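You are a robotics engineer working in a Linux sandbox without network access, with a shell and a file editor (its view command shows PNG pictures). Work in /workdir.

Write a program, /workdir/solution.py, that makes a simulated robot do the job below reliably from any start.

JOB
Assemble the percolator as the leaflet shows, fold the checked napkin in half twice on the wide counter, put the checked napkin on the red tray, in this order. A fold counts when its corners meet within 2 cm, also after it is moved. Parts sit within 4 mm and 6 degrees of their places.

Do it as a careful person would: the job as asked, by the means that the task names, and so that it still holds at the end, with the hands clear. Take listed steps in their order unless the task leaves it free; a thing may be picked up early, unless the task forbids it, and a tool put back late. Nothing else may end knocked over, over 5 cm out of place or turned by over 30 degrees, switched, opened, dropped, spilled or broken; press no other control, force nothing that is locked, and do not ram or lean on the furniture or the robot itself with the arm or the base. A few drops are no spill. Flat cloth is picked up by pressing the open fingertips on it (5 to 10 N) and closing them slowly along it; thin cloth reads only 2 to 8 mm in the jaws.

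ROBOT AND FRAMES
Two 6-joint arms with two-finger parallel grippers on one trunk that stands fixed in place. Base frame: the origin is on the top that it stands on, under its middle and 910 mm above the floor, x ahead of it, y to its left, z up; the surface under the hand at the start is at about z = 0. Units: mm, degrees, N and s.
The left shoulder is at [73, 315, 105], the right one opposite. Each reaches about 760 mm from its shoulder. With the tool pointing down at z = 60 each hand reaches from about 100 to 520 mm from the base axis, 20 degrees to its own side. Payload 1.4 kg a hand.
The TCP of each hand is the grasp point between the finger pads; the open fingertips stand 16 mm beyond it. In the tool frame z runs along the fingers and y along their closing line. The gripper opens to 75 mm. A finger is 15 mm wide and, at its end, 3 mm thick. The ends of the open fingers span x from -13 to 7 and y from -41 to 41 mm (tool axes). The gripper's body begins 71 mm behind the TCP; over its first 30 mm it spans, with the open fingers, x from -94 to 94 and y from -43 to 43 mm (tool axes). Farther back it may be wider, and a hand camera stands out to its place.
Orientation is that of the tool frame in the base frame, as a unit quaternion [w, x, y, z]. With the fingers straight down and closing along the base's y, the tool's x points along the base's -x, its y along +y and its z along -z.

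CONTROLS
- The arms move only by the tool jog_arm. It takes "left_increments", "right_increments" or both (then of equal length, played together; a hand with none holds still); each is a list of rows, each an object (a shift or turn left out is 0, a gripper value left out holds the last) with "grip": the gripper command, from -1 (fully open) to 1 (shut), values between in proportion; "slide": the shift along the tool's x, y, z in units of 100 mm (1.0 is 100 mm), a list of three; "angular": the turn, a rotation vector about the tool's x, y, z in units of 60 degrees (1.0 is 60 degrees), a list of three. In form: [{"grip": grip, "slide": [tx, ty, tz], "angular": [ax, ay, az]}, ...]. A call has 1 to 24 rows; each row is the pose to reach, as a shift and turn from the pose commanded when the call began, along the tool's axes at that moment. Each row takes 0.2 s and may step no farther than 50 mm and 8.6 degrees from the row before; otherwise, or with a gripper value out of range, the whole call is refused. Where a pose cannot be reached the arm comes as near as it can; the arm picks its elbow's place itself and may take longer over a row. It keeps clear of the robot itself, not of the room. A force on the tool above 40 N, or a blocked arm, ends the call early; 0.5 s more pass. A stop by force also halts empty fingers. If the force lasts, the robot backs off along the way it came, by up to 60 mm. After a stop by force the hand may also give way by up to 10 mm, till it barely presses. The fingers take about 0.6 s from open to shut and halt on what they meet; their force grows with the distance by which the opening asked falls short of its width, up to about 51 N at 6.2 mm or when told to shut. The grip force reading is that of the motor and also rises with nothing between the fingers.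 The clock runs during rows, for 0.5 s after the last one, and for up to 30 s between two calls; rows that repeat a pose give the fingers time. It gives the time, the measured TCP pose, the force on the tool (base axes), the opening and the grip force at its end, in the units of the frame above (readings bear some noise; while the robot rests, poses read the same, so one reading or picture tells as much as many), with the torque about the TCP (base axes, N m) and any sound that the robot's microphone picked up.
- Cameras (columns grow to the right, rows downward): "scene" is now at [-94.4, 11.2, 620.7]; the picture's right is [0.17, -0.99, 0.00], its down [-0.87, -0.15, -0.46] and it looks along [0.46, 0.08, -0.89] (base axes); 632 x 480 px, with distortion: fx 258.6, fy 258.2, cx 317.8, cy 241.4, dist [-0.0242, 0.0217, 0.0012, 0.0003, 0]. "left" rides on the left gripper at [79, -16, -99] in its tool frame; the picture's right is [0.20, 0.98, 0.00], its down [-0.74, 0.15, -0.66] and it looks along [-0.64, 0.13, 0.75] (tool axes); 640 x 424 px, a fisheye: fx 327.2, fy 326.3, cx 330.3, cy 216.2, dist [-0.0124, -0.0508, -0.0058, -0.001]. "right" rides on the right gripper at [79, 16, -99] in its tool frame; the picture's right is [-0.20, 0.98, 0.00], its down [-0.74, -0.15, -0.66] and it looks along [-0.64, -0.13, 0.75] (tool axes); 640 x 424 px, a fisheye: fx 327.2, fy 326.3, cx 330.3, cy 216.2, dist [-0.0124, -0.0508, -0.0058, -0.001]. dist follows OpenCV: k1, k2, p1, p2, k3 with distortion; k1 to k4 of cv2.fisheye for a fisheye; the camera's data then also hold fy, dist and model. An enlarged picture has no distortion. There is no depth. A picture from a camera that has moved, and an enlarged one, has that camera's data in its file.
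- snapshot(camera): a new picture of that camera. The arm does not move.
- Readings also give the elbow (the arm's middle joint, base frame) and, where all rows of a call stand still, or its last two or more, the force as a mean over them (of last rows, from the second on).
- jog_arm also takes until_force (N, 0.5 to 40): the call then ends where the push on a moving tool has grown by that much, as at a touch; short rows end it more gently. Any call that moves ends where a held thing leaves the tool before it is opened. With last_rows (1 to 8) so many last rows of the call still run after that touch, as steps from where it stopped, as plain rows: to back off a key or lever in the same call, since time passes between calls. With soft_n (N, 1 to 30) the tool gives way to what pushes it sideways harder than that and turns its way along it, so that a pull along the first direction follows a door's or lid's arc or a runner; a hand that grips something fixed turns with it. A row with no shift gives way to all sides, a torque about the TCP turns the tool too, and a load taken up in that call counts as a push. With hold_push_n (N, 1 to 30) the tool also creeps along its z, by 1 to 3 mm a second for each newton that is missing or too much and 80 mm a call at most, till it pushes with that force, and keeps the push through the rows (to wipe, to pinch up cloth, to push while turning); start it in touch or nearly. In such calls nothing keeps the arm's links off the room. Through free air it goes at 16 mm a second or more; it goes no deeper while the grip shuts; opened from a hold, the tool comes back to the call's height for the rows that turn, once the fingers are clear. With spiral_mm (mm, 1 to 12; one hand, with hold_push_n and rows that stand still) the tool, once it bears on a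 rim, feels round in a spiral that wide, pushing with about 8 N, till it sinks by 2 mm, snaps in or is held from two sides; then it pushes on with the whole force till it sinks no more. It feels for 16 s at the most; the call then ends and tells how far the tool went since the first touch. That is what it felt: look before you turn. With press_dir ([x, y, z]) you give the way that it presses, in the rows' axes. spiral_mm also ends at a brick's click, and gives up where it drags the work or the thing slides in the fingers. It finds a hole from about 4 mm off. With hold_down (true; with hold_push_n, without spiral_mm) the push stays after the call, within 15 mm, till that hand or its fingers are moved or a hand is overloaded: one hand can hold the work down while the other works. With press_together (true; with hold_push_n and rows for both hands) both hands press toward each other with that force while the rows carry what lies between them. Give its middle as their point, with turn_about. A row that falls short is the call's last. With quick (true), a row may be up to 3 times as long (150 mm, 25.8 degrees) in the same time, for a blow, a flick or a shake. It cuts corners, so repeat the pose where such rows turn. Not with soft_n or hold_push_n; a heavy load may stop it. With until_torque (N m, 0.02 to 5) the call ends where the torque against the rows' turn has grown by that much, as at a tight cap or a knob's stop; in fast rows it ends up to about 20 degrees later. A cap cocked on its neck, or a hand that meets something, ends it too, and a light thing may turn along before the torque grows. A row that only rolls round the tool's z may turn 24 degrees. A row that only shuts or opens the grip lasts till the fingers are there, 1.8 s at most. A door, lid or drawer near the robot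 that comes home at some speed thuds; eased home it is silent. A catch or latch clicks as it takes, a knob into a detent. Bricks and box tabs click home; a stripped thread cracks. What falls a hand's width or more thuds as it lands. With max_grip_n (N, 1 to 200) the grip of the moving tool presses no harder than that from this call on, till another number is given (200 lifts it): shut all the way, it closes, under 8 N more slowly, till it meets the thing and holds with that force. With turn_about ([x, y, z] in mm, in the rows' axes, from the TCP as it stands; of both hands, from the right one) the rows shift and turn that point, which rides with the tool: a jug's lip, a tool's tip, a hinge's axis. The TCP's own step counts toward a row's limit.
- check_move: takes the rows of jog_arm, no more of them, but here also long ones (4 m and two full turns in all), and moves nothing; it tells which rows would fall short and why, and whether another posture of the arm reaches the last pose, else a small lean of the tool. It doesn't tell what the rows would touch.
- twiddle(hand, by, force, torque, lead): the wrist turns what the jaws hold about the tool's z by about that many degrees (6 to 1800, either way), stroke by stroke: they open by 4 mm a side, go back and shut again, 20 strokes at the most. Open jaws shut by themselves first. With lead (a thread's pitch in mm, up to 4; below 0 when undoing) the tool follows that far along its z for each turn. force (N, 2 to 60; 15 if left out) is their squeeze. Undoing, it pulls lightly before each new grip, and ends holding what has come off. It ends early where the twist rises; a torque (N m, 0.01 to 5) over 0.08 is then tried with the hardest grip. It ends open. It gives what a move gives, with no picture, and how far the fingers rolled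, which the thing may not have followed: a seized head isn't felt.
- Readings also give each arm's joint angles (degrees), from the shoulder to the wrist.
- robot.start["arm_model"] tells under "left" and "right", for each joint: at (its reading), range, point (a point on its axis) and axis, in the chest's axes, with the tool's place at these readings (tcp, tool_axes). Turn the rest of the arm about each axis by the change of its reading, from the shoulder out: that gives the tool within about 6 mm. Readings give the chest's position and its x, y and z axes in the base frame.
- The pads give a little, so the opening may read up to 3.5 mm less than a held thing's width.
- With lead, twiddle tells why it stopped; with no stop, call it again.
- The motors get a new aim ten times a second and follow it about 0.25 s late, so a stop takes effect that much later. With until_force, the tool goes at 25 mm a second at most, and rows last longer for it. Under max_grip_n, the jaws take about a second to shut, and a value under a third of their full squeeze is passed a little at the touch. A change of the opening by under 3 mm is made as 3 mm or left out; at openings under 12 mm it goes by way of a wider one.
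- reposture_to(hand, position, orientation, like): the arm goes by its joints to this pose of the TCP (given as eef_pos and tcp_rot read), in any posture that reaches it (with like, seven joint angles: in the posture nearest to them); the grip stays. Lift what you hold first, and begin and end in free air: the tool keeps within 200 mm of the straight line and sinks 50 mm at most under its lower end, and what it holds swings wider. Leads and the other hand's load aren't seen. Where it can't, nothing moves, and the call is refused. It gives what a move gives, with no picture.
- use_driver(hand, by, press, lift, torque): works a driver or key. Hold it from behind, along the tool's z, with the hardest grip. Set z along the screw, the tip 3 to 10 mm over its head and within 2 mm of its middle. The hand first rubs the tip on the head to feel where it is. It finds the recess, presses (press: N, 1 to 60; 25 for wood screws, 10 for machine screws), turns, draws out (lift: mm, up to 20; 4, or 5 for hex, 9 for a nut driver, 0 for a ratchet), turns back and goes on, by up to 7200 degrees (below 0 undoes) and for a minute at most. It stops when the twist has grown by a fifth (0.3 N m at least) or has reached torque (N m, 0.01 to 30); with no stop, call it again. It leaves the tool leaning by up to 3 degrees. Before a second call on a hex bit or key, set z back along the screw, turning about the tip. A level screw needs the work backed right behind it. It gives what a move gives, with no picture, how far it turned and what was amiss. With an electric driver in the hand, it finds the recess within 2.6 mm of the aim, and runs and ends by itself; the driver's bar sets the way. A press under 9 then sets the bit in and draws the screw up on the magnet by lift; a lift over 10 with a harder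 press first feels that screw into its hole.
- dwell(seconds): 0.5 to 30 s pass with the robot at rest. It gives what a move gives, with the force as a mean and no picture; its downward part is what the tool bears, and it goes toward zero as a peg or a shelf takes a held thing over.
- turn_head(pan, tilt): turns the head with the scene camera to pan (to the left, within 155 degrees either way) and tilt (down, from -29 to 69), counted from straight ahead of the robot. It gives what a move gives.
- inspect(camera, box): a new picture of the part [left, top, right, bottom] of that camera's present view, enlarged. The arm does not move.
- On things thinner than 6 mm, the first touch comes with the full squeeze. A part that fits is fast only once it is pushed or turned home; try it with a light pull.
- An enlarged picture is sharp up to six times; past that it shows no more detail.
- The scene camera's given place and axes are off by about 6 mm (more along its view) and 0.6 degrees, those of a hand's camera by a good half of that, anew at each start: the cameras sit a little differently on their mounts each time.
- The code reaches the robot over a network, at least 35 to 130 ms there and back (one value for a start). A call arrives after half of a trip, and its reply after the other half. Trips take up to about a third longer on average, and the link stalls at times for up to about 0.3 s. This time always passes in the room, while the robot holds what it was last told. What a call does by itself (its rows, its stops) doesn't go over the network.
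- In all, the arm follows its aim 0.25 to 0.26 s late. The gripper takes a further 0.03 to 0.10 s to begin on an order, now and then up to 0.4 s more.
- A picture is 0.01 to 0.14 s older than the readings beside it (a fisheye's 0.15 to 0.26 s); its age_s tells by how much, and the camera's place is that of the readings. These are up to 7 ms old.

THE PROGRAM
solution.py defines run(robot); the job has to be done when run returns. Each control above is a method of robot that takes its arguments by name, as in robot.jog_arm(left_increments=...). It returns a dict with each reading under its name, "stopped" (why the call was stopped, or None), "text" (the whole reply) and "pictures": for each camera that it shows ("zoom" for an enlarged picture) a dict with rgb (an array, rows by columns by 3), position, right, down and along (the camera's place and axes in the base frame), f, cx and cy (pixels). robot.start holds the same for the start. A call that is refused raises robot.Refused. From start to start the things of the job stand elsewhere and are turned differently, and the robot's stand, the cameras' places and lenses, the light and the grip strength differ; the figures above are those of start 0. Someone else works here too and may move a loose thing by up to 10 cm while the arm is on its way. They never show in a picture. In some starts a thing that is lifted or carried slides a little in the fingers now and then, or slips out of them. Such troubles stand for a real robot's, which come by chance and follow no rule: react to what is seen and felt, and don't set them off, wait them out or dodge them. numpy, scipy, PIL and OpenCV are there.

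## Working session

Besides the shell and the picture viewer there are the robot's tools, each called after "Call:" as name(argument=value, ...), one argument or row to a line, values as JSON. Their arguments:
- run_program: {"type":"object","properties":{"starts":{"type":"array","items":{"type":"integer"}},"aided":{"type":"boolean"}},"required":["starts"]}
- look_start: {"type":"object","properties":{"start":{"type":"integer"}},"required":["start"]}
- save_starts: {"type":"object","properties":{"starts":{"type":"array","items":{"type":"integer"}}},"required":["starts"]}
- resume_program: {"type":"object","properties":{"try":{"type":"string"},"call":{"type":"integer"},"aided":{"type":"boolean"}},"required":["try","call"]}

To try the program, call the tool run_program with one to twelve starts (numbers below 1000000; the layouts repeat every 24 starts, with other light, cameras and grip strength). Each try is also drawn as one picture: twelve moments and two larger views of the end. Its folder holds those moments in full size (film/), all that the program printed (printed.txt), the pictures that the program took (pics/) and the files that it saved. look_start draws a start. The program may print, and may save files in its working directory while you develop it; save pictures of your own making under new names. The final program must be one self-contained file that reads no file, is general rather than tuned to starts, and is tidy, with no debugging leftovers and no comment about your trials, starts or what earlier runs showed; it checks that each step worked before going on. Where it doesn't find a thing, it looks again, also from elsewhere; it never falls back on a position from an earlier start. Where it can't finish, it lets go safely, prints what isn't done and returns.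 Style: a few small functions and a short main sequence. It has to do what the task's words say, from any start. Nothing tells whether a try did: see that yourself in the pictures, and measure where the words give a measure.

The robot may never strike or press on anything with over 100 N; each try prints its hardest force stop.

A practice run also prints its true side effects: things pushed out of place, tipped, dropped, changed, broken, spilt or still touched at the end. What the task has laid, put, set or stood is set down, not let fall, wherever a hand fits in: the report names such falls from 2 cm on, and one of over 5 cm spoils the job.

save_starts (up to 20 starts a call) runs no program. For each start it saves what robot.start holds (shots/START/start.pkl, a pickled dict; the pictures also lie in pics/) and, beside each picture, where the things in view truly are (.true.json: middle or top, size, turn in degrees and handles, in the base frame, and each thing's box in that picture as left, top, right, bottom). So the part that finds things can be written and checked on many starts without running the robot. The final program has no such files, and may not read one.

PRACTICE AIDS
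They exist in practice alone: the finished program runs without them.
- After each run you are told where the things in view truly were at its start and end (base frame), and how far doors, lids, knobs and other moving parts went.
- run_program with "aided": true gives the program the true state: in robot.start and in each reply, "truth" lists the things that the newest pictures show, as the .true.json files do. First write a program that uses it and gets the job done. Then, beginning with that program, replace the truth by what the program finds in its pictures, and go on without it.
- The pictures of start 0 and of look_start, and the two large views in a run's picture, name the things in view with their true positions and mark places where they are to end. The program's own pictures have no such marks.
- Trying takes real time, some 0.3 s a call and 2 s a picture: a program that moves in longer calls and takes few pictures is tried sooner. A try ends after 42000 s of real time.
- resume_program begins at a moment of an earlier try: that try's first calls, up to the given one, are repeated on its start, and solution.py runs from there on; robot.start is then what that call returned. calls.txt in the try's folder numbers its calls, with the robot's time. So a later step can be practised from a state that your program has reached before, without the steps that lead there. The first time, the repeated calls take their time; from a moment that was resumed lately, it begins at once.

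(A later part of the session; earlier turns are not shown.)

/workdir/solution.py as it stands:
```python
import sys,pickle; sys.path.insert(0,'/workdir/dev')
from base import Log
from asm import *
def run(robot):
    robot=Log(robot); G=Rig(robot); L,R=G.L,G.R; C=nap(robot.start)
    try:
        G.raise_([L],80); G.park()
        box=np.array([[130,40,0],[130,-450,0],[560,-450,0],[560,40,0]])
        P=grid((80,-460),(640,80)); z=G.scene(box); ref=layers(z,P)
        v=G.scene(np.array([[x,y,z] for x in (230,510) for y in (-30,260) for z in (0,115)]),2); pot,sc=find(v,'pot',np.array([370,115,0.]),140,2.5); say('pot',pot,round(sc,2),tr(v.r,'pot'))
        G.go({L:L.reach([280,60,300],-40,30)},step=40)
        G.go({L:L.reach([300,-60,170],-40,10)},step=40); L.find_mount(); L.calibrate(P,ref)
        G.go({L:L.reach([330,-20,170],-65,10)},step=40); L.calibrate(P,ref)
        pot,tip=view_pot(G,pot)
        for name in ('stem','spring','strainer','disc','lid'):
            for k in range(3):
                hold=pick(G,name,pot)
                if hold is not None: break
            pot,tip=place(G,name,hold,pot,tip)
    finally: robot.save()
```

```bash
cd /workdir; cat dev/src/a_geometry.py; cat dev/src/b_robot.py; cat dev/build.py
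```

```text
"""Assemble the percolator, fold the checked napkin twice and lay it on the red tray."""
import os, pickle  # dbg
from collections import namedtuple

import cv2
import numpy as np
from scipy.spatial.transform import Rotation

UP = np.array([0.0, 0.0, 1.0])
FLAT = np.array([1.0, 1.0, 0.0])


class Trouble(Exception):
    """A step went wrong in a way that may be worth another attempt."""


def say(*a):  # dbg
    with np.printoptions(precision=1, suppress=True, linewidth=200), open('out.txt', 'a') as f:  # dbg
        print(' '.join(' '.join(f'{x:.2f}' if isinstance(x, (float, np.floating)) else str(x) for x in a).split()), file=f)  # dbg
# ---------------------------------------------------------------- geometry

def rigid(R=np.eye(3), p=(0, 0, 0)):
    T = np.eye(4)
    T[:3, :3], T[:3, 3] = R, p
    return T


def inv(T):
    return rigid(T[:3, :3].T, -T[:3, :3].T @ T[:3, 3])


def apply(T, points):
    return np.asarray(points, float) @ T[:3, :3].T + T[:3, 3]


def rotvec(v):
    return Rotation.from_rotvec(v).as_matrix()


def turn_of(R):
    return Rotation.from_matrix(R).as_rotvec()


def about_z(degrees):
    return rotvec(UP * np.radians(degrees))


def norm(v):
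    return np.linalg.norm(v, axis=-1)


def unit(v):
    return np.asarray(v, float) / np.linalg.norm(v)


def heading(v):
    return np.degrees(np.arctan2(v[1], v[0]))


def towards(degrees):
    return about_z(degrees)[:, 0]


def at_height(p, z):
    return np.array([p[0], p[1], z], float)


def shift(T, d):
    return rigid(T[:3, :3], T[:3, 3] + d)


def gap(A, B):
    """Shift and turn (base axes) that lead from pose A to pose B."""
    return np.r_[B[:3, 3] - A[:3, 3], turn_of(B[:3, :3] @ A[:3, :3].T)]


def nudge(T, d):
    return rigid(rotvec(d[3:]) @ T[:3, :3], T[:3, 3] + d[:3])


def line(A, B, step):
    d = gap(A, B)
    n = int(norm(d[:3]) / step) + 1
    return [nudge(A, d * (i + 1) / n) for i in range(n)]


def circle(centre, radius, n=24):
    a = np.linspace(0, 2 * np.pi, n, endpoint=False)
    return np.asarray(centre, float) + radius * np.c_[np.cos(a), np.sin(a), 0 * a]


def lattice(*axes):
    return np.array(np.meshgrid(*axes, indexing='ij'), float).reshape(len(axes), -1).T


def plane(lo, hi, z, res):
    x, y = np.meshgrid(np.arange(lo[0], hi[0], res), np.arange(lo[1], hi[1], res), indexing='ij')
    return np.dstack([x, y, 0 * x + z])


TIP = np.array([-3.0, 0.0, 16.0])  # between the fingertips, in the tool frame


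def tips_at(p, yaw, lean=0):
    """Tool pose with the fingertips at p, pointing down but leaning towards yaw."""
    R = Rotation.from_euler('ZY', [yaw, 180 - lean], degrees=True).as_matrix()
    return rigid(R, np.asarray(p, float) - R @ TIP)


# ---------------------------------------------------------------- pictures

def sample(image, uv):
    """The image's values at the pixels uv; NaN outside it."""
    uv = np.asarray(uv, np.float32)
    return cv2.remap(image, uv[..., 0], uv[..., 1], cv2.INTER_LINEAR,
                     borderMode=cv2.BORDER_CONSTANT, borderValue=(np.nan,) * 4)


class View:
    """A picture with its camera, and a mask of what is hidden by the hand or its load."""

    def __init__(self, picture):
        self.rgb = picture['rgb'].astype(np.float32)
        self.hidden = np.zeros(self.rgb.shape[:2], np.uint8)
        self.f = np.array([picture['f'], picture.get('fy', picture['f'])])
        self.centre = np.array([picture['cx'], picture['cy']])
        self.model, self.k = picture.get('model'), picture.get('dist')
        axes = np.array([picture['right'], picture['down'], picture['along']]).T
        self.pose = rigid(Rotation.from_matrix(axes).as_matrix(), picture['position'])

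    @property
    def eye(self):
        return self.pose[:3, 3]

    def pixels(self, points):
        c, k = (np.asarray(points, float) - self.eye) @ self.pose[:3, :3], self.k
        if self.model == 'fisheye':
            r = np.hypot(c[..., 0], c[..., 1]) + 1e-9
            t = np.arctan2(r, c[..., 2])
            xy = c[..., :2] * (t * np.polyval([*k[::-1], 1], np.minimum(t, 1.3) ** 2) / r)[..., None]
        else:
            xy = c[..., :2] / np.maximum(c[..., 2:], 1e-3)
            if self.model == 'radial':
                r2 = np.sum(xy * xy, -1, keepdims=True)
                p = np.array([k[3], k[2]])
                xy = xy * (np.polyval([k[4], k[1], k[0], 1], r2) + 2 * (xy @ p)[..., None]) + p * r2
        return xy * self.f + self.centre

    def box(self, points):
        """The part of the picture that holds these points."""
        uv, size = self.pixels(points), np.array(self.rgb.shape[1::-1])
        lo = np.clip(uv.min(0), 0, size - 60)
        return [int(u) for u in (*lo, *np.clip(uv.max(0), lo + 60, size))]

    def hide(self, points):
        hull = cv2.convexHull(np.clip(self.pixels(points), -3000, 3000).astype(np.int32))
        cv2.fillConvexPoly(self.hidden, hull, 1)

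    def top_down(self, grid):
        """The colours at the points of a level grid; NaN where they aren't seen."""
        image = sample(np.where(self.hidden[..., None] > 0, np.float32('nan'), self.rgb), self.pixels(grid))
        d = grid - self.eye
        image[(-d[..., 2] < 0.25 * norm(d)) | (d @ self.pose[:3, 2] < 0.45 * norm(d))] = np.nan
        return image


# ---------------------------------------------------------------- the robot

JOINTS = [0, 1, 3, 4, 5, 6]  # the joints that move
DRIFT = np.diag(np.r_[np.full(6, np.radians(0.15)), 2, 2, 2] ** 2)
FINGER = np.array([(x, y, z) for z, xs, ys in ((17.5, (7, -9), (-1, 3.5)), (-45, (8, -60), (-1.5, 20)))
                   for x in xs for y in ys])
FINGER_OUTLINES = [  # (y, z) of the open fingers' edges as the left camera sees them against the tool's plane x = 0
    np.array([(-53.9, -23.2), (-46.9, -4.7), (-44.4, 10.3), (-42.4, 23.3), (-40.9, 24.1),
              (-39.4, 23.3), (-36.7, 10.3), (-34.9, -4.7), (-33.7, -23.2)]),
    np.array([(27, -23.2), (30.7, -4.7), (35, 11.5), (41, 22.8), (43.2, 24.8),
              (44.7, 23.5), (46.7, 11.5), (49.7, -4.7), (57, -21.2)])]
HAND_BALLS = np.array([(-15, 22, -25, 24), (-15, -22, -25, 24), (-25, 30, -85, 30), (-25, -30, -85, 30),
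                       (-44, 0, -125, 42), (30, 0, -120, 15), (80, 0, -114, 32)], float)


def read_pose(reply, side):
    w, x, y, z = reply[side + '_tcp_rot']
    return rigid(Rotation.from_quat([x, y, z, w]).as_matrix(), reply[side + '_eef_pos'])


class Arm:
    """One arm. Its true pose is the read one with joint offsets and a shift that are learnt from pictures."""

    def __init__(self, rig, side):
        start = rig.robot.start
        model, chest = start['arm_model'][side], np.array(start['chest position'])
        self.rig, self.side = rig, side
        self.zero, self.limits = np.radians(model['at'])[JOINTS], np.radians(model['range'])[JOINTS]
        self.points = np.array(model['point'])[JOINTS] + chest
        self.axes = np.array([unit(model['axis'][j]) for j in JOINTS])
        self.tool = rigid(Rotation.from_matrix(np.array(model['tool_axes']).T).as_matrix(), model['tcp'] + chest)
        self.base = self.points[0] * FLAT
        self.lens = View(start['pictures'][side])
        self.camera = inv(read_pose(start, side)) @ self.lens.pose
        self.offsets, self.bias, self.mount = np.zeros(6), np.zeros(3), np.zeros(3)
        self.cov = np.diag(np.r_[np.radians([1.5, 2, 2, 4, 3, 4]), 8, 8, 3] ** 2)

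    def chain(self, q):
        """The tool's pose, its Jacobian and the joints' places at the angles q."""
        T, axes, points = np.eye(4), [], []
        for axis, point, angle in zip(self.axes, self.points, q - self.zero):
            axes.append(T[:3, :3] @ axis)
            points.append(apply(T, point))
            R = rotvec(axis * angle)
            T = T @ rigid(R, point - R @ point)
        T = T @ self.tool
        return T, np.c_[np.cross(axes, T[:3, 3] - points), axes].T, np.array(points)

    def invert(self, T, q):
        weight = np.array([1, 1, 1, 200, 200, 200])
        for _ in range(40):
            now, J, _ = self.chain(q)
            e, J = gap(now, T) * weight, J * weight[:, None]
            if np.abs(e).max() < 0.05:
                break
            dq = np.linalg.solve(J.T @ J + 25 * np.eye(6), J.T @ e)
            q = q + dq * min(1, 0.4 / np.abs(dq).max())
        return q, np.abs(e).max() < 0.5

    def solve(self, T):
        """The joint readings for the true pose T, and the degrees they have to spare."""
        q, found = self.invert(shift(T, -self.bias), np.radians([self.bearing(T[:3, 3]), 25, 80, 70, 90, 0]))
        q = q - self.offsets
        return q, np.degrees(min(*(q - self.limits[:, 0]), *(self.limits[:, 1] - q))) if found else -99

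    def update(self, reply):
        self.read, self.width = read_pose(reply, self.side), reply[self.side + '_width']
        self.q = self.invert(self.read, np.radians(reply[self.side + '_joint angles'])[JOINTS])[0]

    @property
    def pose(self):
        return shift(self.chain(self.q + self.offsets)[0], self.bias)

    @property
    def tip(self):
        return apply(self.pose, TIP)

    def bearing(self, p):
        return heading(p - self.base)

    def upright(self, p, roll=0, lean=0):
        """A pose with the tips at p that leans outward by `lean`, or by as much more as the joints need."""
        for angle in np.arange(lean, 90, 2):
            R = Rotation.from_euler('ZYZ', [self.bearing(p), 180 - angle, -roll], degrees=True).as_matrix()
            T = rigid(R, p - R @ TIP)
            if self.solve(T)[1] > 3:
                return T
        raise Trouble(f'the {self.side} hand cannot reach {np.round(p)}')

    def swing(self, goal):
        """A path to the goal that curves round the arm's base."""
        ends = [(self.bearing(T[:3, 3]), norm((T[:3, 3] - self.base)[:2]), T[2, 3]) for T in (self.pose, goal)]
        first, last = (about_z(-end[0]) @ T[:3, :3] for end, T in zip(ends, (self.pose, goal)))
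        turn = turn_of(last @ first.T)
        return [rigid(about_z(a) @ rotvec(turn * i / 4) @ first, self.base + r * towards(a) + UP * z)
                for i, (a, r, z) in enumerate(np.linspace(*ends, 5))][1:]

    def clearance(self, T, posts=()):
        """The room (mm) between the hand at T and its own arm or the posts (place, radius, top)."""
        q, spare = self.solve(T)
        if spare < 2:
            return spare - 100
        balls, radii = apply(T, HAND_BALLS[:, :3]), HAND_BALLS[:, 3]
        shoulder, elbow = self.chain(q)[2][1:3]
        link = elbow - shoulder
        along = np.clip((balls - shoulder) @ link / (link @ link), 0, 1)
        room = [norm(balls - shoulder - along[:, None] * link) - 36]
        for place, radius, top in (*posts, (self.base, 58, 150)):
            room.append(np.hypot(np.maximum(norm((balls - place)[:, :2]) - radius, 0), np.maximum(balls[:, 2] - top, 0)))
        return np.min(room - radii)

    def sensitivity(self, p):
        """How the place and turn of the hand at the point p depend on the offsets and the shift."""
        T, J, _ = self.chain(self.q + self.offsets)
        J[:3] += np.cross(J[3:].T, p - T[:3, 3]).T
        return np.c_[J, np.eye(6, 3)]

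    def learn(self, p, error, sigma):
        """Kalman update with the seen error of the hand's place and turn at the point p."""
        H, cov = self.sensitivity(p), self.cov + DRIFT
        gain = cov @ H.T @ np.linalg.inv(H @ cov @ H.T + np.diag(sigma) ** 2)
        step = gain @ error
        self.offsets, self.bias, self.cov = self.offsets + step[:6], self.bias + step[6:], cov - gain @ H @ cov

    def learn_height(self, p, z, sigma):
        self.learn(p, [0, 0, z - p[2], 0, 0, 0], [99, 99, sigma, 1, 1, 1])

    def look(self, points=None):
        """A picture of the hand's camera, enlarged on the points if there are any."""
        robot = self.rig.robot
        self.lens.pose = self.pose @ shift(self.camera, self.mount)
        if points is None:
            view = View(robot.snapshot(camera=self.side)['pictures'][self.side])
        else:
            view = View(robot.inspect(camera=self.side, box=self.lens.box(points))['pictures']['zoom'])
        view.pose = self.pose @ shift(inv(self.read) @ view.pose, self.mount)
        for sign in (-1, 1):
            view.hide(apply(self.pose, (FINGER + [0, self.width / 2, 0]) * [1, sign, 1]))
        return view

    def find_mount(self):
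        """Work out where the camera sits from where it shows the fully open fingers."""
        view, mirror = self.look(), np.array([1, 1 if self.side == 'left' else -1, 1])
        grid = np.roll(plane((-75, -45), (75, 40), 0, 0.25), 1, -1) * mirror
        image = np.sqrt(np.nan_to_num(sample(view.rgb, view.pixels(apply(self.pose, grid)))))
        gy, gz = np.gradient(cv2.GaussianBlur(image, (0, 0), 1.5), axis=(0, 1))
        eye, rows, values = apply(inv(self.pose), view.eye), [], []
        for outline in FINGER_OUTLINES:
            score = 0
            for a, b in zip(outline, outline[1:]):
                t = unit(b - a)
                edge = np.sqrt(norm(gy * t[1] - gz * t[0])) - 0.5 * np.sqrt(norm(gy * t[0] + gz * t[1]))
                for i, j in np.round((np.linspace(a, b, 10)[1:-1] + [75, 45]) * 4).astype(int):
                    score = score + edge[i - 48:i + 49, j - 48:j + 49]
            seen = np.array(np.unravel_index(cv2.GaussianBlur(score, (0, 0), 1).argmax(), score.shape)) / 4 - 12
            ray = unit(np.r_[0, outline[4] + seen] * mirror - eye)
            rows.append(np.eye(3) - np.outer(ray, ray))
            values.append(rows[-1] @ (np.r_[0, outline[4]] * mirror - eye))
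        A, b = np.vstack(rows), np.concatenate(values)
        move = np.linalg.solve(A.T @ A + 0.0025 * np.eye(3), A.T @ b)
        say('mount', self.side, move, np.abs(A @ move - b).max())  # dbg
        if np.abs(A @ move - b).max() > 0.8:
            return False
        self.mount = self.mount + move
        return True


class Rig:
    """Both arms and the scene camera."""

    def __init__(self, robot):
        self.robot, self.heard = robot, ''
        self.arms = self.left, self.right = Arm(self, 'left'), Arm(self, 'right')
        self.lens = View(robot.start['pictures']['scene'])
        for arm in self.arms:
            arm.update(robot.start)

    def jog(self, rows, **options):
        try:
            reply = self.robot.jog_arm(**{arm.side + '_increments': r for arm, r in rows.items()}, **options)
        except self.robot.Refused as refusal:
            say('REFUSED', str(refusal)[:200])  # dbg
            raise Trouble(str(refusal))
        for arm in self.arms:
            arm.update(reply)
        self.heard += ''.join(text for text in reply['text'].split('\n') if text.startswith('heard'))
        notes = [l[:230] for l in reply['text'].split('\n') if 'reach' in l or 'leant' in l or l.startswith('heard')]  # dbg
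        if reply['stopped'] or notes: say('NOTE', str(reply['stopped'])[:130], notes)  # dbg
        if reply['stopped']:
            raise Trouble(reply['stopped'])

    def go(self, paths, step=40, turn=8, width=None):
        """Lead the arms together through their true poses, by at most `step` mm and `turn` degrees a row."""
        arms = list(paths)
        origin = now = [arm.read for arm in arms]
        rows = []
        for goals in zip(*(path if isinstance(path, list) else [path] for path in paths.values())):
            gaps = np.array([gap(T, arm.chain(arm.solve(goal)[0])[0]) for arm, T, goal in zip(arms, now, goals)])
            n = int(max(*norm(gaps[:, :3]) / step, *np.degrees(norm(gaps[:, 3:])) / turn)) + 1
            rows += [[nudge(T, d * (i + 1) / n) for T, d in zip(now, gaps)] for i in range(n)]
            now = rows[-1]
        for i in range(0, len(rows), 24):
            batch = rows[i:i + 24]
            self.jog({arm: [jog_row(inv(origin[k]) @ row[k], width) for row in batch] for k, arm in enumerate(arms)})
            origin = batch[-1]

    def settle(self, goals, tolerance=1.5, **options):
        """Go to the goals, and make up for what the soft joints fall short by."""
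        self.go(goals, **options)
        for _ in range(2):
            short = {arm: T for arm, T in goals.items()
                     if norm(gap(arm.pose, T) * [1, 1, 1, 100, 100, 100]) > tolerance}
            if short:
                self.go(short)

    def jaws(self, arm, *widths):
        self.jog({arm: [jog_row(np.eye(4), width) for width in widths]})

    def push(self, arm, force, widths):
        """Press straight down with that force for one row per opening (None keeps the grip)."""
        self.jog({arm: [jog_row(np.eye(4), width) for width in widths]},
                 hold_push_n=force, press_dir=(-arm.pose[2, :3]).tolist())

    def rise(self, arm, z):
        """Take the hand straight up to the height z, leaning it as far as that needs."""
        if arm.tip[2] < z:
            R = about_z(-arm.bearing(arm.tip)) @ arm.pose[:3, :3]
            lean, roll = np.degrees(np.arctan2(R[0, 2], -R[2, 2])), -np.degrees(np.arctan2(R[0, 1], R[1, 1]))
            heights = np.linspace(arm.tip[2], z, 4)[1:]
            self.go({arm: [arm.upright(at_height(arm.tip, h), roll, lean) for h in heights]}, step=25)

    def park(self, *arms):
        """Hold the hands high, out of the scene camera's way."""
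        self.go({arm: arm.swing(tips_at(arm.base + [280, 0, 375], 0, 70)) for arm in arms or self.arms}, step=45)

    def scene(self, xs, ys, zs=(0,)):
        """An enlarged picture of the scene camera that holds this region."""
        return View(self.robot.inspect(camera='scene', box=self.lens.box(lattice(xs, ys, zs)))['pictures']['zoom'])


def jog_row(T, width):
    row = {'slide': (T[:3, 3] / 100).tolist(), 'angular': (np.degrees(turn_of(T[:3, :3])) / 60).tolist()}
    if width is not None:
        row['grip'] = float(1 - 2 * width / 75)
    return row


import sys,glob,re
final='--final' in sys.argv; extra=[a for a in sys.argv[1:] if a.endswith('.py')]
files=sorted(glob.glob('/workdir/dev/src/[a-y]_*.py'))+(extra or ['/workdir/dev/src/z_main.py'])
s=''.join(open(f).read() for f in files)
if final: s=''.join(l for l in s.splitlines(True) if not l.rstrip().endswith('# dbg'))
open('/workdir/solution.py','w').write(s); compile(s,'solution.py','exec'); print(len(s.splitlines()),'lines')
```

```bash
cd /workdir; cat dev/rings.py; cat dev/asm.py; cat dev/reg.py
```

```text
from cam import *
import itertools
UP=np.array([0,0,1.])
# Circular edges: radius, height over the foot, weight, and whether only the near half shows.
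RINGS={'pot':[(42,114.4,.7,0),(42,113.2,.7,1),(39.85,115,1,0),(38.8,115,.6,0)],
 'stem':[(36.4,2.5,1,0),(37,1.9,.7,0)],
 'tip':[(2.9,104,1,0)],
 'strainer':[(29,35.3,.8,0),(28.4,36,.5,0),(26.1,36,1,0),(29,.5,.6,1),(7.4,34,.3,0),(4.9,34,.3,0)],
 'disc':[(29.3,2,1,0),(30,1.4,.7,0),(8.4,12,.2,0),(5.2,12,.2,0)],
 'lid':[(43,6,1,0)]}
def edges(v,name,p,step,hidden=None):
    """Per pixel: edge strength times (cos, sin) of twice its direction, saturated and not, and visibility."""
    px=v.f[0]/np.linalg.norm(p+UP*RINGS[name][0][1]-v.T[:3,3]); s=max(0.8,0.45*step*px)
    gy,gx=np.gradient(cv2.GaussianBlur(np.sqrt(v.rgb.astype(np.float32)),(0,0),s),axis=(0,1)); gx*=s; gy*=s
    a,b,m=np.sum(gx*gx-gy*gy,-1),np.sum(2*gx*gy,-1),np.sum(gx*gx+gy*gy,-1)+0.08
    maps=np.dstack([a/m,b/m,a/m**.75,b/m**.75,1+0*m]).astype(np.float32)
    if hidden is not None: maps[cv2.dilate(hidden,np.ones((3,3)),iterations=int(2*s))>0]=0
    return maps
def outline(name,T,eye,n):
    a=np.linspace(0,2*np.pi,n,endpoint=False); out=np.c_[np.cos(a),np.sin(a),0*a]@T[:3,:3].T; tan=np.cross(T[:3,2],out)
    near=out@unit((eye-T[:3,3])*[1,1,0])>0.35
    return np.vstack([np.c_[T[:3,3]+r*out+z*T[:3,2],tan,np.full(n,w)][near|(not half)] for r,z,w,half in RINGS[name]])
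def ring_score(v,maps,M,X,pivot):
    P=M[:,:3]+X[:,None,:3]+np.cross(X[:,None,3:],M[:,:3]-pivot); uv=v.px(P); d=v.px(P+M[:,3:6]*.5)-uv
    dx,dy=d[...,0],d[...,1]; n=dx*dx+dy*dy+1e-12
    a,b,seen=np.nan_to_num(sample(maps,uv)).transpose(2,0,1)
    return ((a*(dy*dy-dx*dx)-2*b*dx*dy)/n)@M[:,6]/(seen@M[:,6]+0.12*M[:,6].sum())
def lattice(*axes): return np.array(np.meshgrid(*axes,indexing='ij')).reshape(len(axes),-1).T
def search(v,name,T,span,step,hidden=None,depth=0,avoid=()):
    s=np.arange(-(span//step)*step,span+.01,step); X=lattice(s,s,np.arange(-depth,depth+.01,step),[0],[0],[0])
    for c,r in avoid: X=X[np.linalg.norm(T[:2,3]+X[:,:2]-c[:2],axis=1)>r]
    maps=edges(v,name,T[:3,3],step,hidden)[...,[0,1,4]].copy(); M=outline(name,T,v.T[:3,3],32)
    sc=np.concatenate([ring_score(v,maps,M,X[i:i+2000],T[:3,3]) for i in range(0,len(X),2000)])
    return rigid(T[:3,:3],T[:3,3]+X[sc.argmax(),:3]),sc.max()
def refine(v,name,T,hidden=None,dz=3.,tilt=0.):
    pivot=T[:3,3]+T[:3,2]*RINGS[name][0][1]; M=outline(name,T,v.T[:3,3],72); ray=pivot-v.T[:3,3]
    B=np.zeros((5,6)); B[0,0]=B[1,1]=1; B[2,:3]=ray/abs(ray[2])*1.5; B[3,3]=B[4,4]=.02
    B=B[:5 if tilt else 3 if dz else 2]; steps=lattice(*[(0,-1,1)]*len(B))@B; x=np.zeros(6); sig=np.array([1e3,1e3,dz or 1,tilt or 1,tilt or 1,1])
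    for step in (1,.5,.25,.12):
        if step>.2: maps=edges(v,name,T[:3,3],step,hidden); fine=maps[...,2:].copy()
        for _ in range(6):
            X=x+steps*step; k=np.argmax(ring_score(v,fine,M,X,pivot)*(1-.02*np.sum((X/sig)**2,1))); x=X[k]
            if k==0: break
    R=rotvec(x[3:]); return rigid(R@T[:3,:3],pivot+x[:3]+R@(T[:3,3]-pivot)),ring_score(v,maps[...,[0,1,4]].copy(),M,x[None],pivot)[0]
def paint(mask,v,P): cv2.fillConvexPoly(mask,cv2.convexHull(np.clip(v.px(P),-3000,3000).astype(np.int32)),1)
def finger_mask(v,T,w):
    mask=np.zeros(v.rgb.shape[:2],np.uint8)
    for s in (-1,1):
        F=np.array([(7,-1,17.5),(7,3.5,17.5),(-9,-1,17.5),(-9,3.5,17.5),(8,-1.5,-45),(8,20,-45),(-60,-1.5,-45),(-60,20,-45)]); F[:,1]=s*(F[:,1]+w/2); paint(mask,v,F@T[:3,:3].T+T[:3,3])
    return mask
def overlay(v,name,T,hidden=None):
    im=v.rgb[...,::-1].copy()
    if hidden is not None: im[hidden>0]=im[hidden>0]//2+np.uint8([60,0,60])
    draw(im,v.px(outline(name,T,v.T[:3,3],60)[:,:3]),(0,255,255),1); return im
from lib import *
from parts import plane,ortho
from rings import *
import pickle
NAMES={'pot':'percolator','stem':'pump stem','spring':'coil spring','strainer':'coffee strainer','disc':'spreader disc','lid':'percolator lid'}
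# radius, height, grip height, grip width, entry height, seat height
PART={'pot':(42,115,0,0,0,0),'stem':(37,104,82,8,115,4),'spring':(7.5,16,6,15,107,58),'strainer':(29,36,25,16,107,63),'disc':(30,12,5,18,107,99),'lid':(43,39,22,24,115,109)}
MAIN={'pot':[(42,114),(39.5,115)],'stem':[(37,2)],'strainer':[(29,36),(26.2,36)],'disc':[(30,2)],'lid':[(43,6)]}
def tr(r,name):
    t=[t for t in r.get('truth',[]) if t['name']==NAMES[name] and 'centre' in t]
    if not t: return None
    t=t[0]; c=np.array(t['centre'],float); c[2]=t['foot_top_z'][0]
    return np.r_[c+(9.5*dirv(t['yaw']) if name=='pot' else 0),t['tilt']]
def spring_map(v,centre,span,foot,res):
    P=plane(np.array(centre[:2])-span-25,np.array(centre[:2])+span+25,foot+8,res)
    g=cv2.GaussianBlur(np.sqrt(ortho(v,P)),(0,0),0.7); m=np.sum(np.nan_to_num(np.gradient(g,axis=(0,1)))**2,axis=(0,-1)); m=np.sqrt(m/(m+0.5))
    d=np.r_[centre[:2],foot+8]-v.T[:3,3]; s=d[:2]/d[2]*7; n=int(26/res); xy=np.dstack(np.mgrid[-n:n+1,-n:n+1])*res
    dist=np.linalg.norm(xy-np.clip(xy@s/(s@s),-1,1)[...,None]*s,axis=-1); a=dist<7.7; b=(dist<13)&~a
    return cv2.filter2D(m.astype(np.float32),-1,(a/a.sum()-b/b.sum()).astype(np.float32)),P
def find(v,name,p,span,step,hidden=None,avoid=(),dz=0):
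    if name=='spring':
        sc,P=spring_map(v,p,span,p[2],step/3); sc[np.abs(P[...,:2]-p[:2]).max(-1)>span]=-1
        for c,r in avoid: sc[np.linalg.norm(P[...,:2]-c[:2],axis=-1)<r]=-1
        i=np.unravel_index(sc.argmax(),sc.shape); return np.r_[P[i][:2],p[2]],sc[i]*1.6
    T,q=refine(v,name,search(v,name,rigid(p=p),span,step,hidden,avoid=avoid)[0],hidden,dz); dump(v,name,T,hidden)
    return T[:3,3],q
COUNT=[0]
def dump(v,name,T,hidden):
    COUNT[0]+=1; cv2.imwrite(f'f{COUNT[0]:02d}_{name}.jpg',overlay(v,name,T,hidden))
    pickle.dump((v.T,v.f,v.c,v.rgb.shape,name,T,None if hidden is None else cv2.imencode('.png',hidden)[1]),open(f'f{COUNT[0]:02d}.pkl','wb'))
def box_of(name,p,m):
    r,hh=PART[name][:2]; return np.vstack([circle(p+UP*z,r+m,12) for z in ((hh,) if name=='pot' else (0,min(hh,40)))])
def sight(h,v,name,p,span,hidden):
    c,q=find(v,name,p,span,1.5,hidden,dz=4); say(' sight',name,c-p,round(q,2))
    if q<0.4: return None
    if name!='spring':
        T0=h.T; h.learn(c,[0,0,p[2]-c[2],0,0,0],[99,99,1.,1,1,1]); D=h.T@inv(T0); v.T=D@v.T; c=(D@np.r_[c,1])[:3]
    return np.r_[c[:2],p[2]]
SPHERES=np.array([[-15,25,-25,25],[-15,-25,-25,25],[-25,30,-85,30],[-25,-30,-85,30],[-44,0,-125,42],[80,0,-114,32],[30,0,-120,15]])
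def clearance(h,T,posts):
    q,m=h.solve(T)
    if m<2: return -100+m
    C=SPHERES[:,:3]@T[:3,:3].T+T[:3,3]; r=SPHERES[:,3]; P=h.fk(q,True)[2]; out=[]
    for c,R,top in posts+[(h.base,58,150)]:
        out.append(np.hypot(np.maximum(np.linalg.norm(C[:,:2]-c[:2],axis=1)-R,0),np.maximum(C[:,2]-top,0))-r)
    a,b=P[1],P[2]; out.append(np.linalg.norm(C-a-np.clip((C-a)@(b-a)/np.sum((b-a)**2),0,1)[:,None]*(b-a),axis=1)-r-36)
    return np.min(out)
def line(A,B,step=20):
    d=gap(A,B); n=int(np.linalg.norm(d[:3])/step)+1; return [nudge(A,d*(i+1)/n) for i in range(n)]
def swing(h,B):
    A=h.T; pol=lambda T:np.array([h.az(T[:3,3]),np.linalg.norm(T[:2,3]-h.base),T[2,3]]); a,b=pol(A),pol(B)
    Z=lambda t:rotvec(UP*np.radians(t)); RA=Z(-a[0])@A[:3,:3]; w=turn_of(Z(-b[0])@B[:3,:3]@RA.T); out=[]
    for f in np.linspace(0,1,5)[1:]:
        t,r,z=a+(b-a)*f; out.append(rigid(Z(t)@rotvec(w*f)@RA,np.r_[h.base,z]+r*dirv(t)))
    return out
def scene_find(G,name):
    G.go({G.L:tips([340,300,375],0,70)},step=45,turn=8)
    v=G.scene(np.array([[x,y,z] for x in (130,580) for y in (130,590) for z in (0,20)]),2); mid=np.array([355,360,4.]); avoid=[]
    for n in {'spring':('strainer','lid','disc')}.get(name,()): avoid.append((find(v,n,mid,220,2.5,avoid=avoid)[0],PART[n][0]+16))
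    p,sc=find(v,name,mid,220,2.5,avoid=avoid); say(name,p,round(sc,2),tr(v.r,name)); return p
def pick(G,name,pot):
    L=G.L; R,H,gz,gw,entry,seat=PART[name]; over=np.r_[pot[:2],127+gz]; p=scene_find(G,name)
    lean=next(l for l in range(18,45) if L.solve(tips(over,L.az(pot),l))[1]>4)
    def poses(p,yaw): return [tips(p+UP*(H+30)-dirv(yaw)*(25 if name=='stem' else 10),yaw,lean),tips(p+UP*(H+5),yaw,lean),tips(p+UP*gz,yaw,lean),tips(np.r_[p[:2],127+gz],yaw,lean)]
    cand=[(min(12,*[clearance(L,T,[(pot,48,118)]) for T in poses(p,L.az(p)+d)])-abs(d)*.03,L.az(p)+d) for d in range(-120,121,15)]
    c,yaw=max(cand); say(name,'lean',lean,'roll',round(yaw-L.az(p)),'clear',round(c))
    w={'stem':60,'spring':45,'strainer':26,'disc':45,'lid':55}[name]
    A=poses(p,yaw)[0]; G.go({L:swing(L,shift(A,UP*40))},step=40,turn=8,grip=w)
    for i,span in enumerate((30,6,4)):
        G.go({L:poses(p,yaw)[i]}); v=L.zoom(box_of(name,p,span+4)); p=sight(L,v,name,p,span,finger_mask(v,L.T,L.width))
        if p is None: G.go({L:shift(L.T,UP*(170-L.tip[2]))}); return None
    if np.linalg.norm(L.tip-p-UP*gz)>1.5: G.settle({L:poses(p,yaw)[2]},1.0,1)
    hold=inv(L.T)@rigid(rotvec(UP*np.radians(yaw)),p); say(' tip err',L.tip-p-UP*gz)
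    hold[1,3]=0; G.jaws([L],[0,0]); say(' width',L.width)
    G.go({L:line(L.T,poses(p,yaw)[3],40)})
    return hold
def in_hand(L,v,name,hold,hidden):
    if name=='spring': return hold
    T0=L.T@hold; T,q=refine(v,name,search(v,name,T0,6,1.5,hidden,depth=6)[0],hidden,4,.03 if name in ('stem','strainer') else 0); dump(v,name,T,hidden)
    say('  held',gap(T0,T)*[1,1,1,57,57,57],round(q,2)); return inv(L.T)@T
def view_pot(G,pot,name=None):
    L=G.L; G.go({L:swing(L,L.lean(np.r_[pot[:2],165],0,10))},grip=60,step=35) if name is None else 0
    v=L.zoom(box_of('pot',pot,8 if name else 30)); hidden=finger_mask(v,L.T,L.width); pot=sight(L,v,'pot',pot,6 if name else 30,hidden); tip=np.zeros(3)
    r=G.robot.log[-1][2]; say('  after',tr(r,name or 'pot'),tr(r,'pot'))
    if name not in (None,'lid'):
        c,q=find(v,'tip',pot+UP*3,4,.5,hidden); tip=(c-pot)*[1,1,0]; a,b=tr(r,'stem'),tr(r,'pot'); say('  tip',tip,round(q,2),None if a is None else a-b)
    return pot,tip
def place(G,name,hold,pot,tip):
    L=G.L; R,H,gz,gw,entry,seat=PART[name]; Z=rotvec(UP*np.radians(L.az(pot))); tip=tip*(name!='lid')
    goal=lambda z:rigid(Z,np.r_[pot[:2],z]+tip)@inv(hold); low=entry+(4 if name!='lid' else 14)
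    G.go({L:swing(L,goal(135))})
    for z in (135,low+7,low,low,low):
        if z<135: G.go({L:goal(z)})
        span=20 if z==135 else 4; T=L.T@hold
        v=L.zoom(np.vstack([box_of('pot',pot,span+3),box_of(name,T[:3,3],6)])); hidden=finger_mask(v,L.T,L.width)
        hold=in_hand(L,v,name,hold,hidden); T=L.T@hold
        paint(hidden,v,np.vstack([circle([0,0,k],R+1.5,24) for k in {'stem':(0,3),'disc':(0,3),'lid':(0,8)}.get(name,(0,H))])@T[:3,:3].T+T[:3,3])
        pot=sight(L,v,'pot',pot,span,hidden)
        e=(L.T@hold)[:3,3]-pot; r=G.robot.log[-1][2]; a,b=tr(r,name),tr(r,'pot')
        say('  err',e,'true',None if a is None or b is None else a-b,L.width)
        if z==low and np.hypot(*(e-tip)[:2])<0.8: break
    r=G.go({L:line(L.T,goal(seat+1),10)},step=10); say('  down',(L.T@hold)[:3,3]-pot,np.array(r['left_force']))
    if name!='spring':
        r=G.jog({L:[{}]*8},hold_push_n=28 if name=='lid' else 3,press_dir=(L.T[:3,:3].T@-UP).tolist()); say('  pressed',(L.T@hold)[:3,3]-pot,np.array(r['left_force']),'snap' in r['text'])
    r=G.robot.snapshot(camera='left'); say('  before',tr(r,name))
    G.jaws([L],[gw+9]*2); G.go({L:line(L.T,shift(L.T,UP*(140-L.tip[2]+(30 if name=='lid' else 0))))})
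    G.jaws([L],[70]); return view_pot(G,pot,name) if name!='lid' else (say('  after',tr(G.robot.snapshot(camera='left'),name)),0)
from cam import *
RES=2.0
def grid(lo,hi,z=1.0):
    x,y=np.meshgrid(np.arange(lo[0],hi[0],RES),np.arange(lo[1],hi[1],RES),indexing='ij')
    return np.dstack([x,y,0*x+z])
def blur(a,s): return cv2.GaussianBlur(a.astype(np.float32),(0,0),s/RES)
def disk(r): n=2*int(round(r/RES))+1; return cv2.getStructuringElement(cv2.MORPH_ELLIPSE,(n,n))
def layers(v,P,T=None):
    """cloth mask, counter mask, check contrast on the grid P"""
    T=v.T if T is None else T
    im=np.nan_to_num(sample(v.rgb.astype(np.float32),v.px(P,T))); r,g,b=im.transpose(2,0,1)+4
    d=P-T[:3,3]; ok=(-d[...,2]>0.25*np.linalg.norm(d,axis=-1))&(d@T[:3,2]>0.45*np.linalg.norm(d,axis=-1))
    green=(r<0.7*g)&(b<1.1*g)&ok
    yel=(g-b)/(g+b); dots=(yel>0.2)&(r>0.9*g)&(r<1.7*g)&(g>50)&ok
    near=cv2.dilate(dots.astype(np.uint8),disk(12))>0
    level=blur(g*dots,20)/(blur(dots,20)+1e-6)
    cloth=near&~green&(g>0.7*level)&ok
    m=blur(cloth,12)+1e-6; c=(yel-blur(yel*cloth,12)/m)*cloth; c/=np.sqrt(blur(c*c,12)/m+1e-3)
    return cloth,green,c
def register(v,T,P,ref,cov,scales=(14,8,4,2)):
    T0=T; x=np.zeros(6); info=np.linalg.inv(cov)
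    for s in scales:
        for it in range(5):
            cloth,green,c=layers(v,P,T); ok=(cloth|green)&(ref[0]|ref[1])
            d=P-T[:3,3]; w=(np.sum(d*d,-1)/200**2+0.5)**-1*ok
            pairs=[(cloth,ref[0],ok,3.)]+([(c,ref[2],cloth&ref[0],1.)] if s<=4 else [])
            H=np.zeros((6,6)); gsum=np.zeros(6)
            for a,b,m,gain in pairs:
                n=blur(m,s)+1e-3; A=blur(a*m,s)/n*gain; B=blur(b*m,s)/n*gain
                gx,gy=np.gradient((A+B)/2,RES); e=(A-B)[m]
                G=np.dstack([gx,gy,-(gx*d[...,0]+gy*d[...,1])/d[...,2]])[m]
                Jm=np.c_[G,np.cross(d[m],G)]; W=w[m]*(RES/s)**2*0.5/(1+(e/0.7)**2)
                H+=(Jm.T*W)@Jm; gsum+=(Jm.T*W)@e
            x=x+np.linalg.solve(H+info,gsum-info@x)
            T=rigid(rotvec(x[3:])@T0[:3,:3],T0[:3,3]+x[:3])
    m=cloth&ref[0]
    return T,H,(np.corrcoef(c[m],ref[2][m])[0,1] if m.sum()>50 else 0),m.sum()
```

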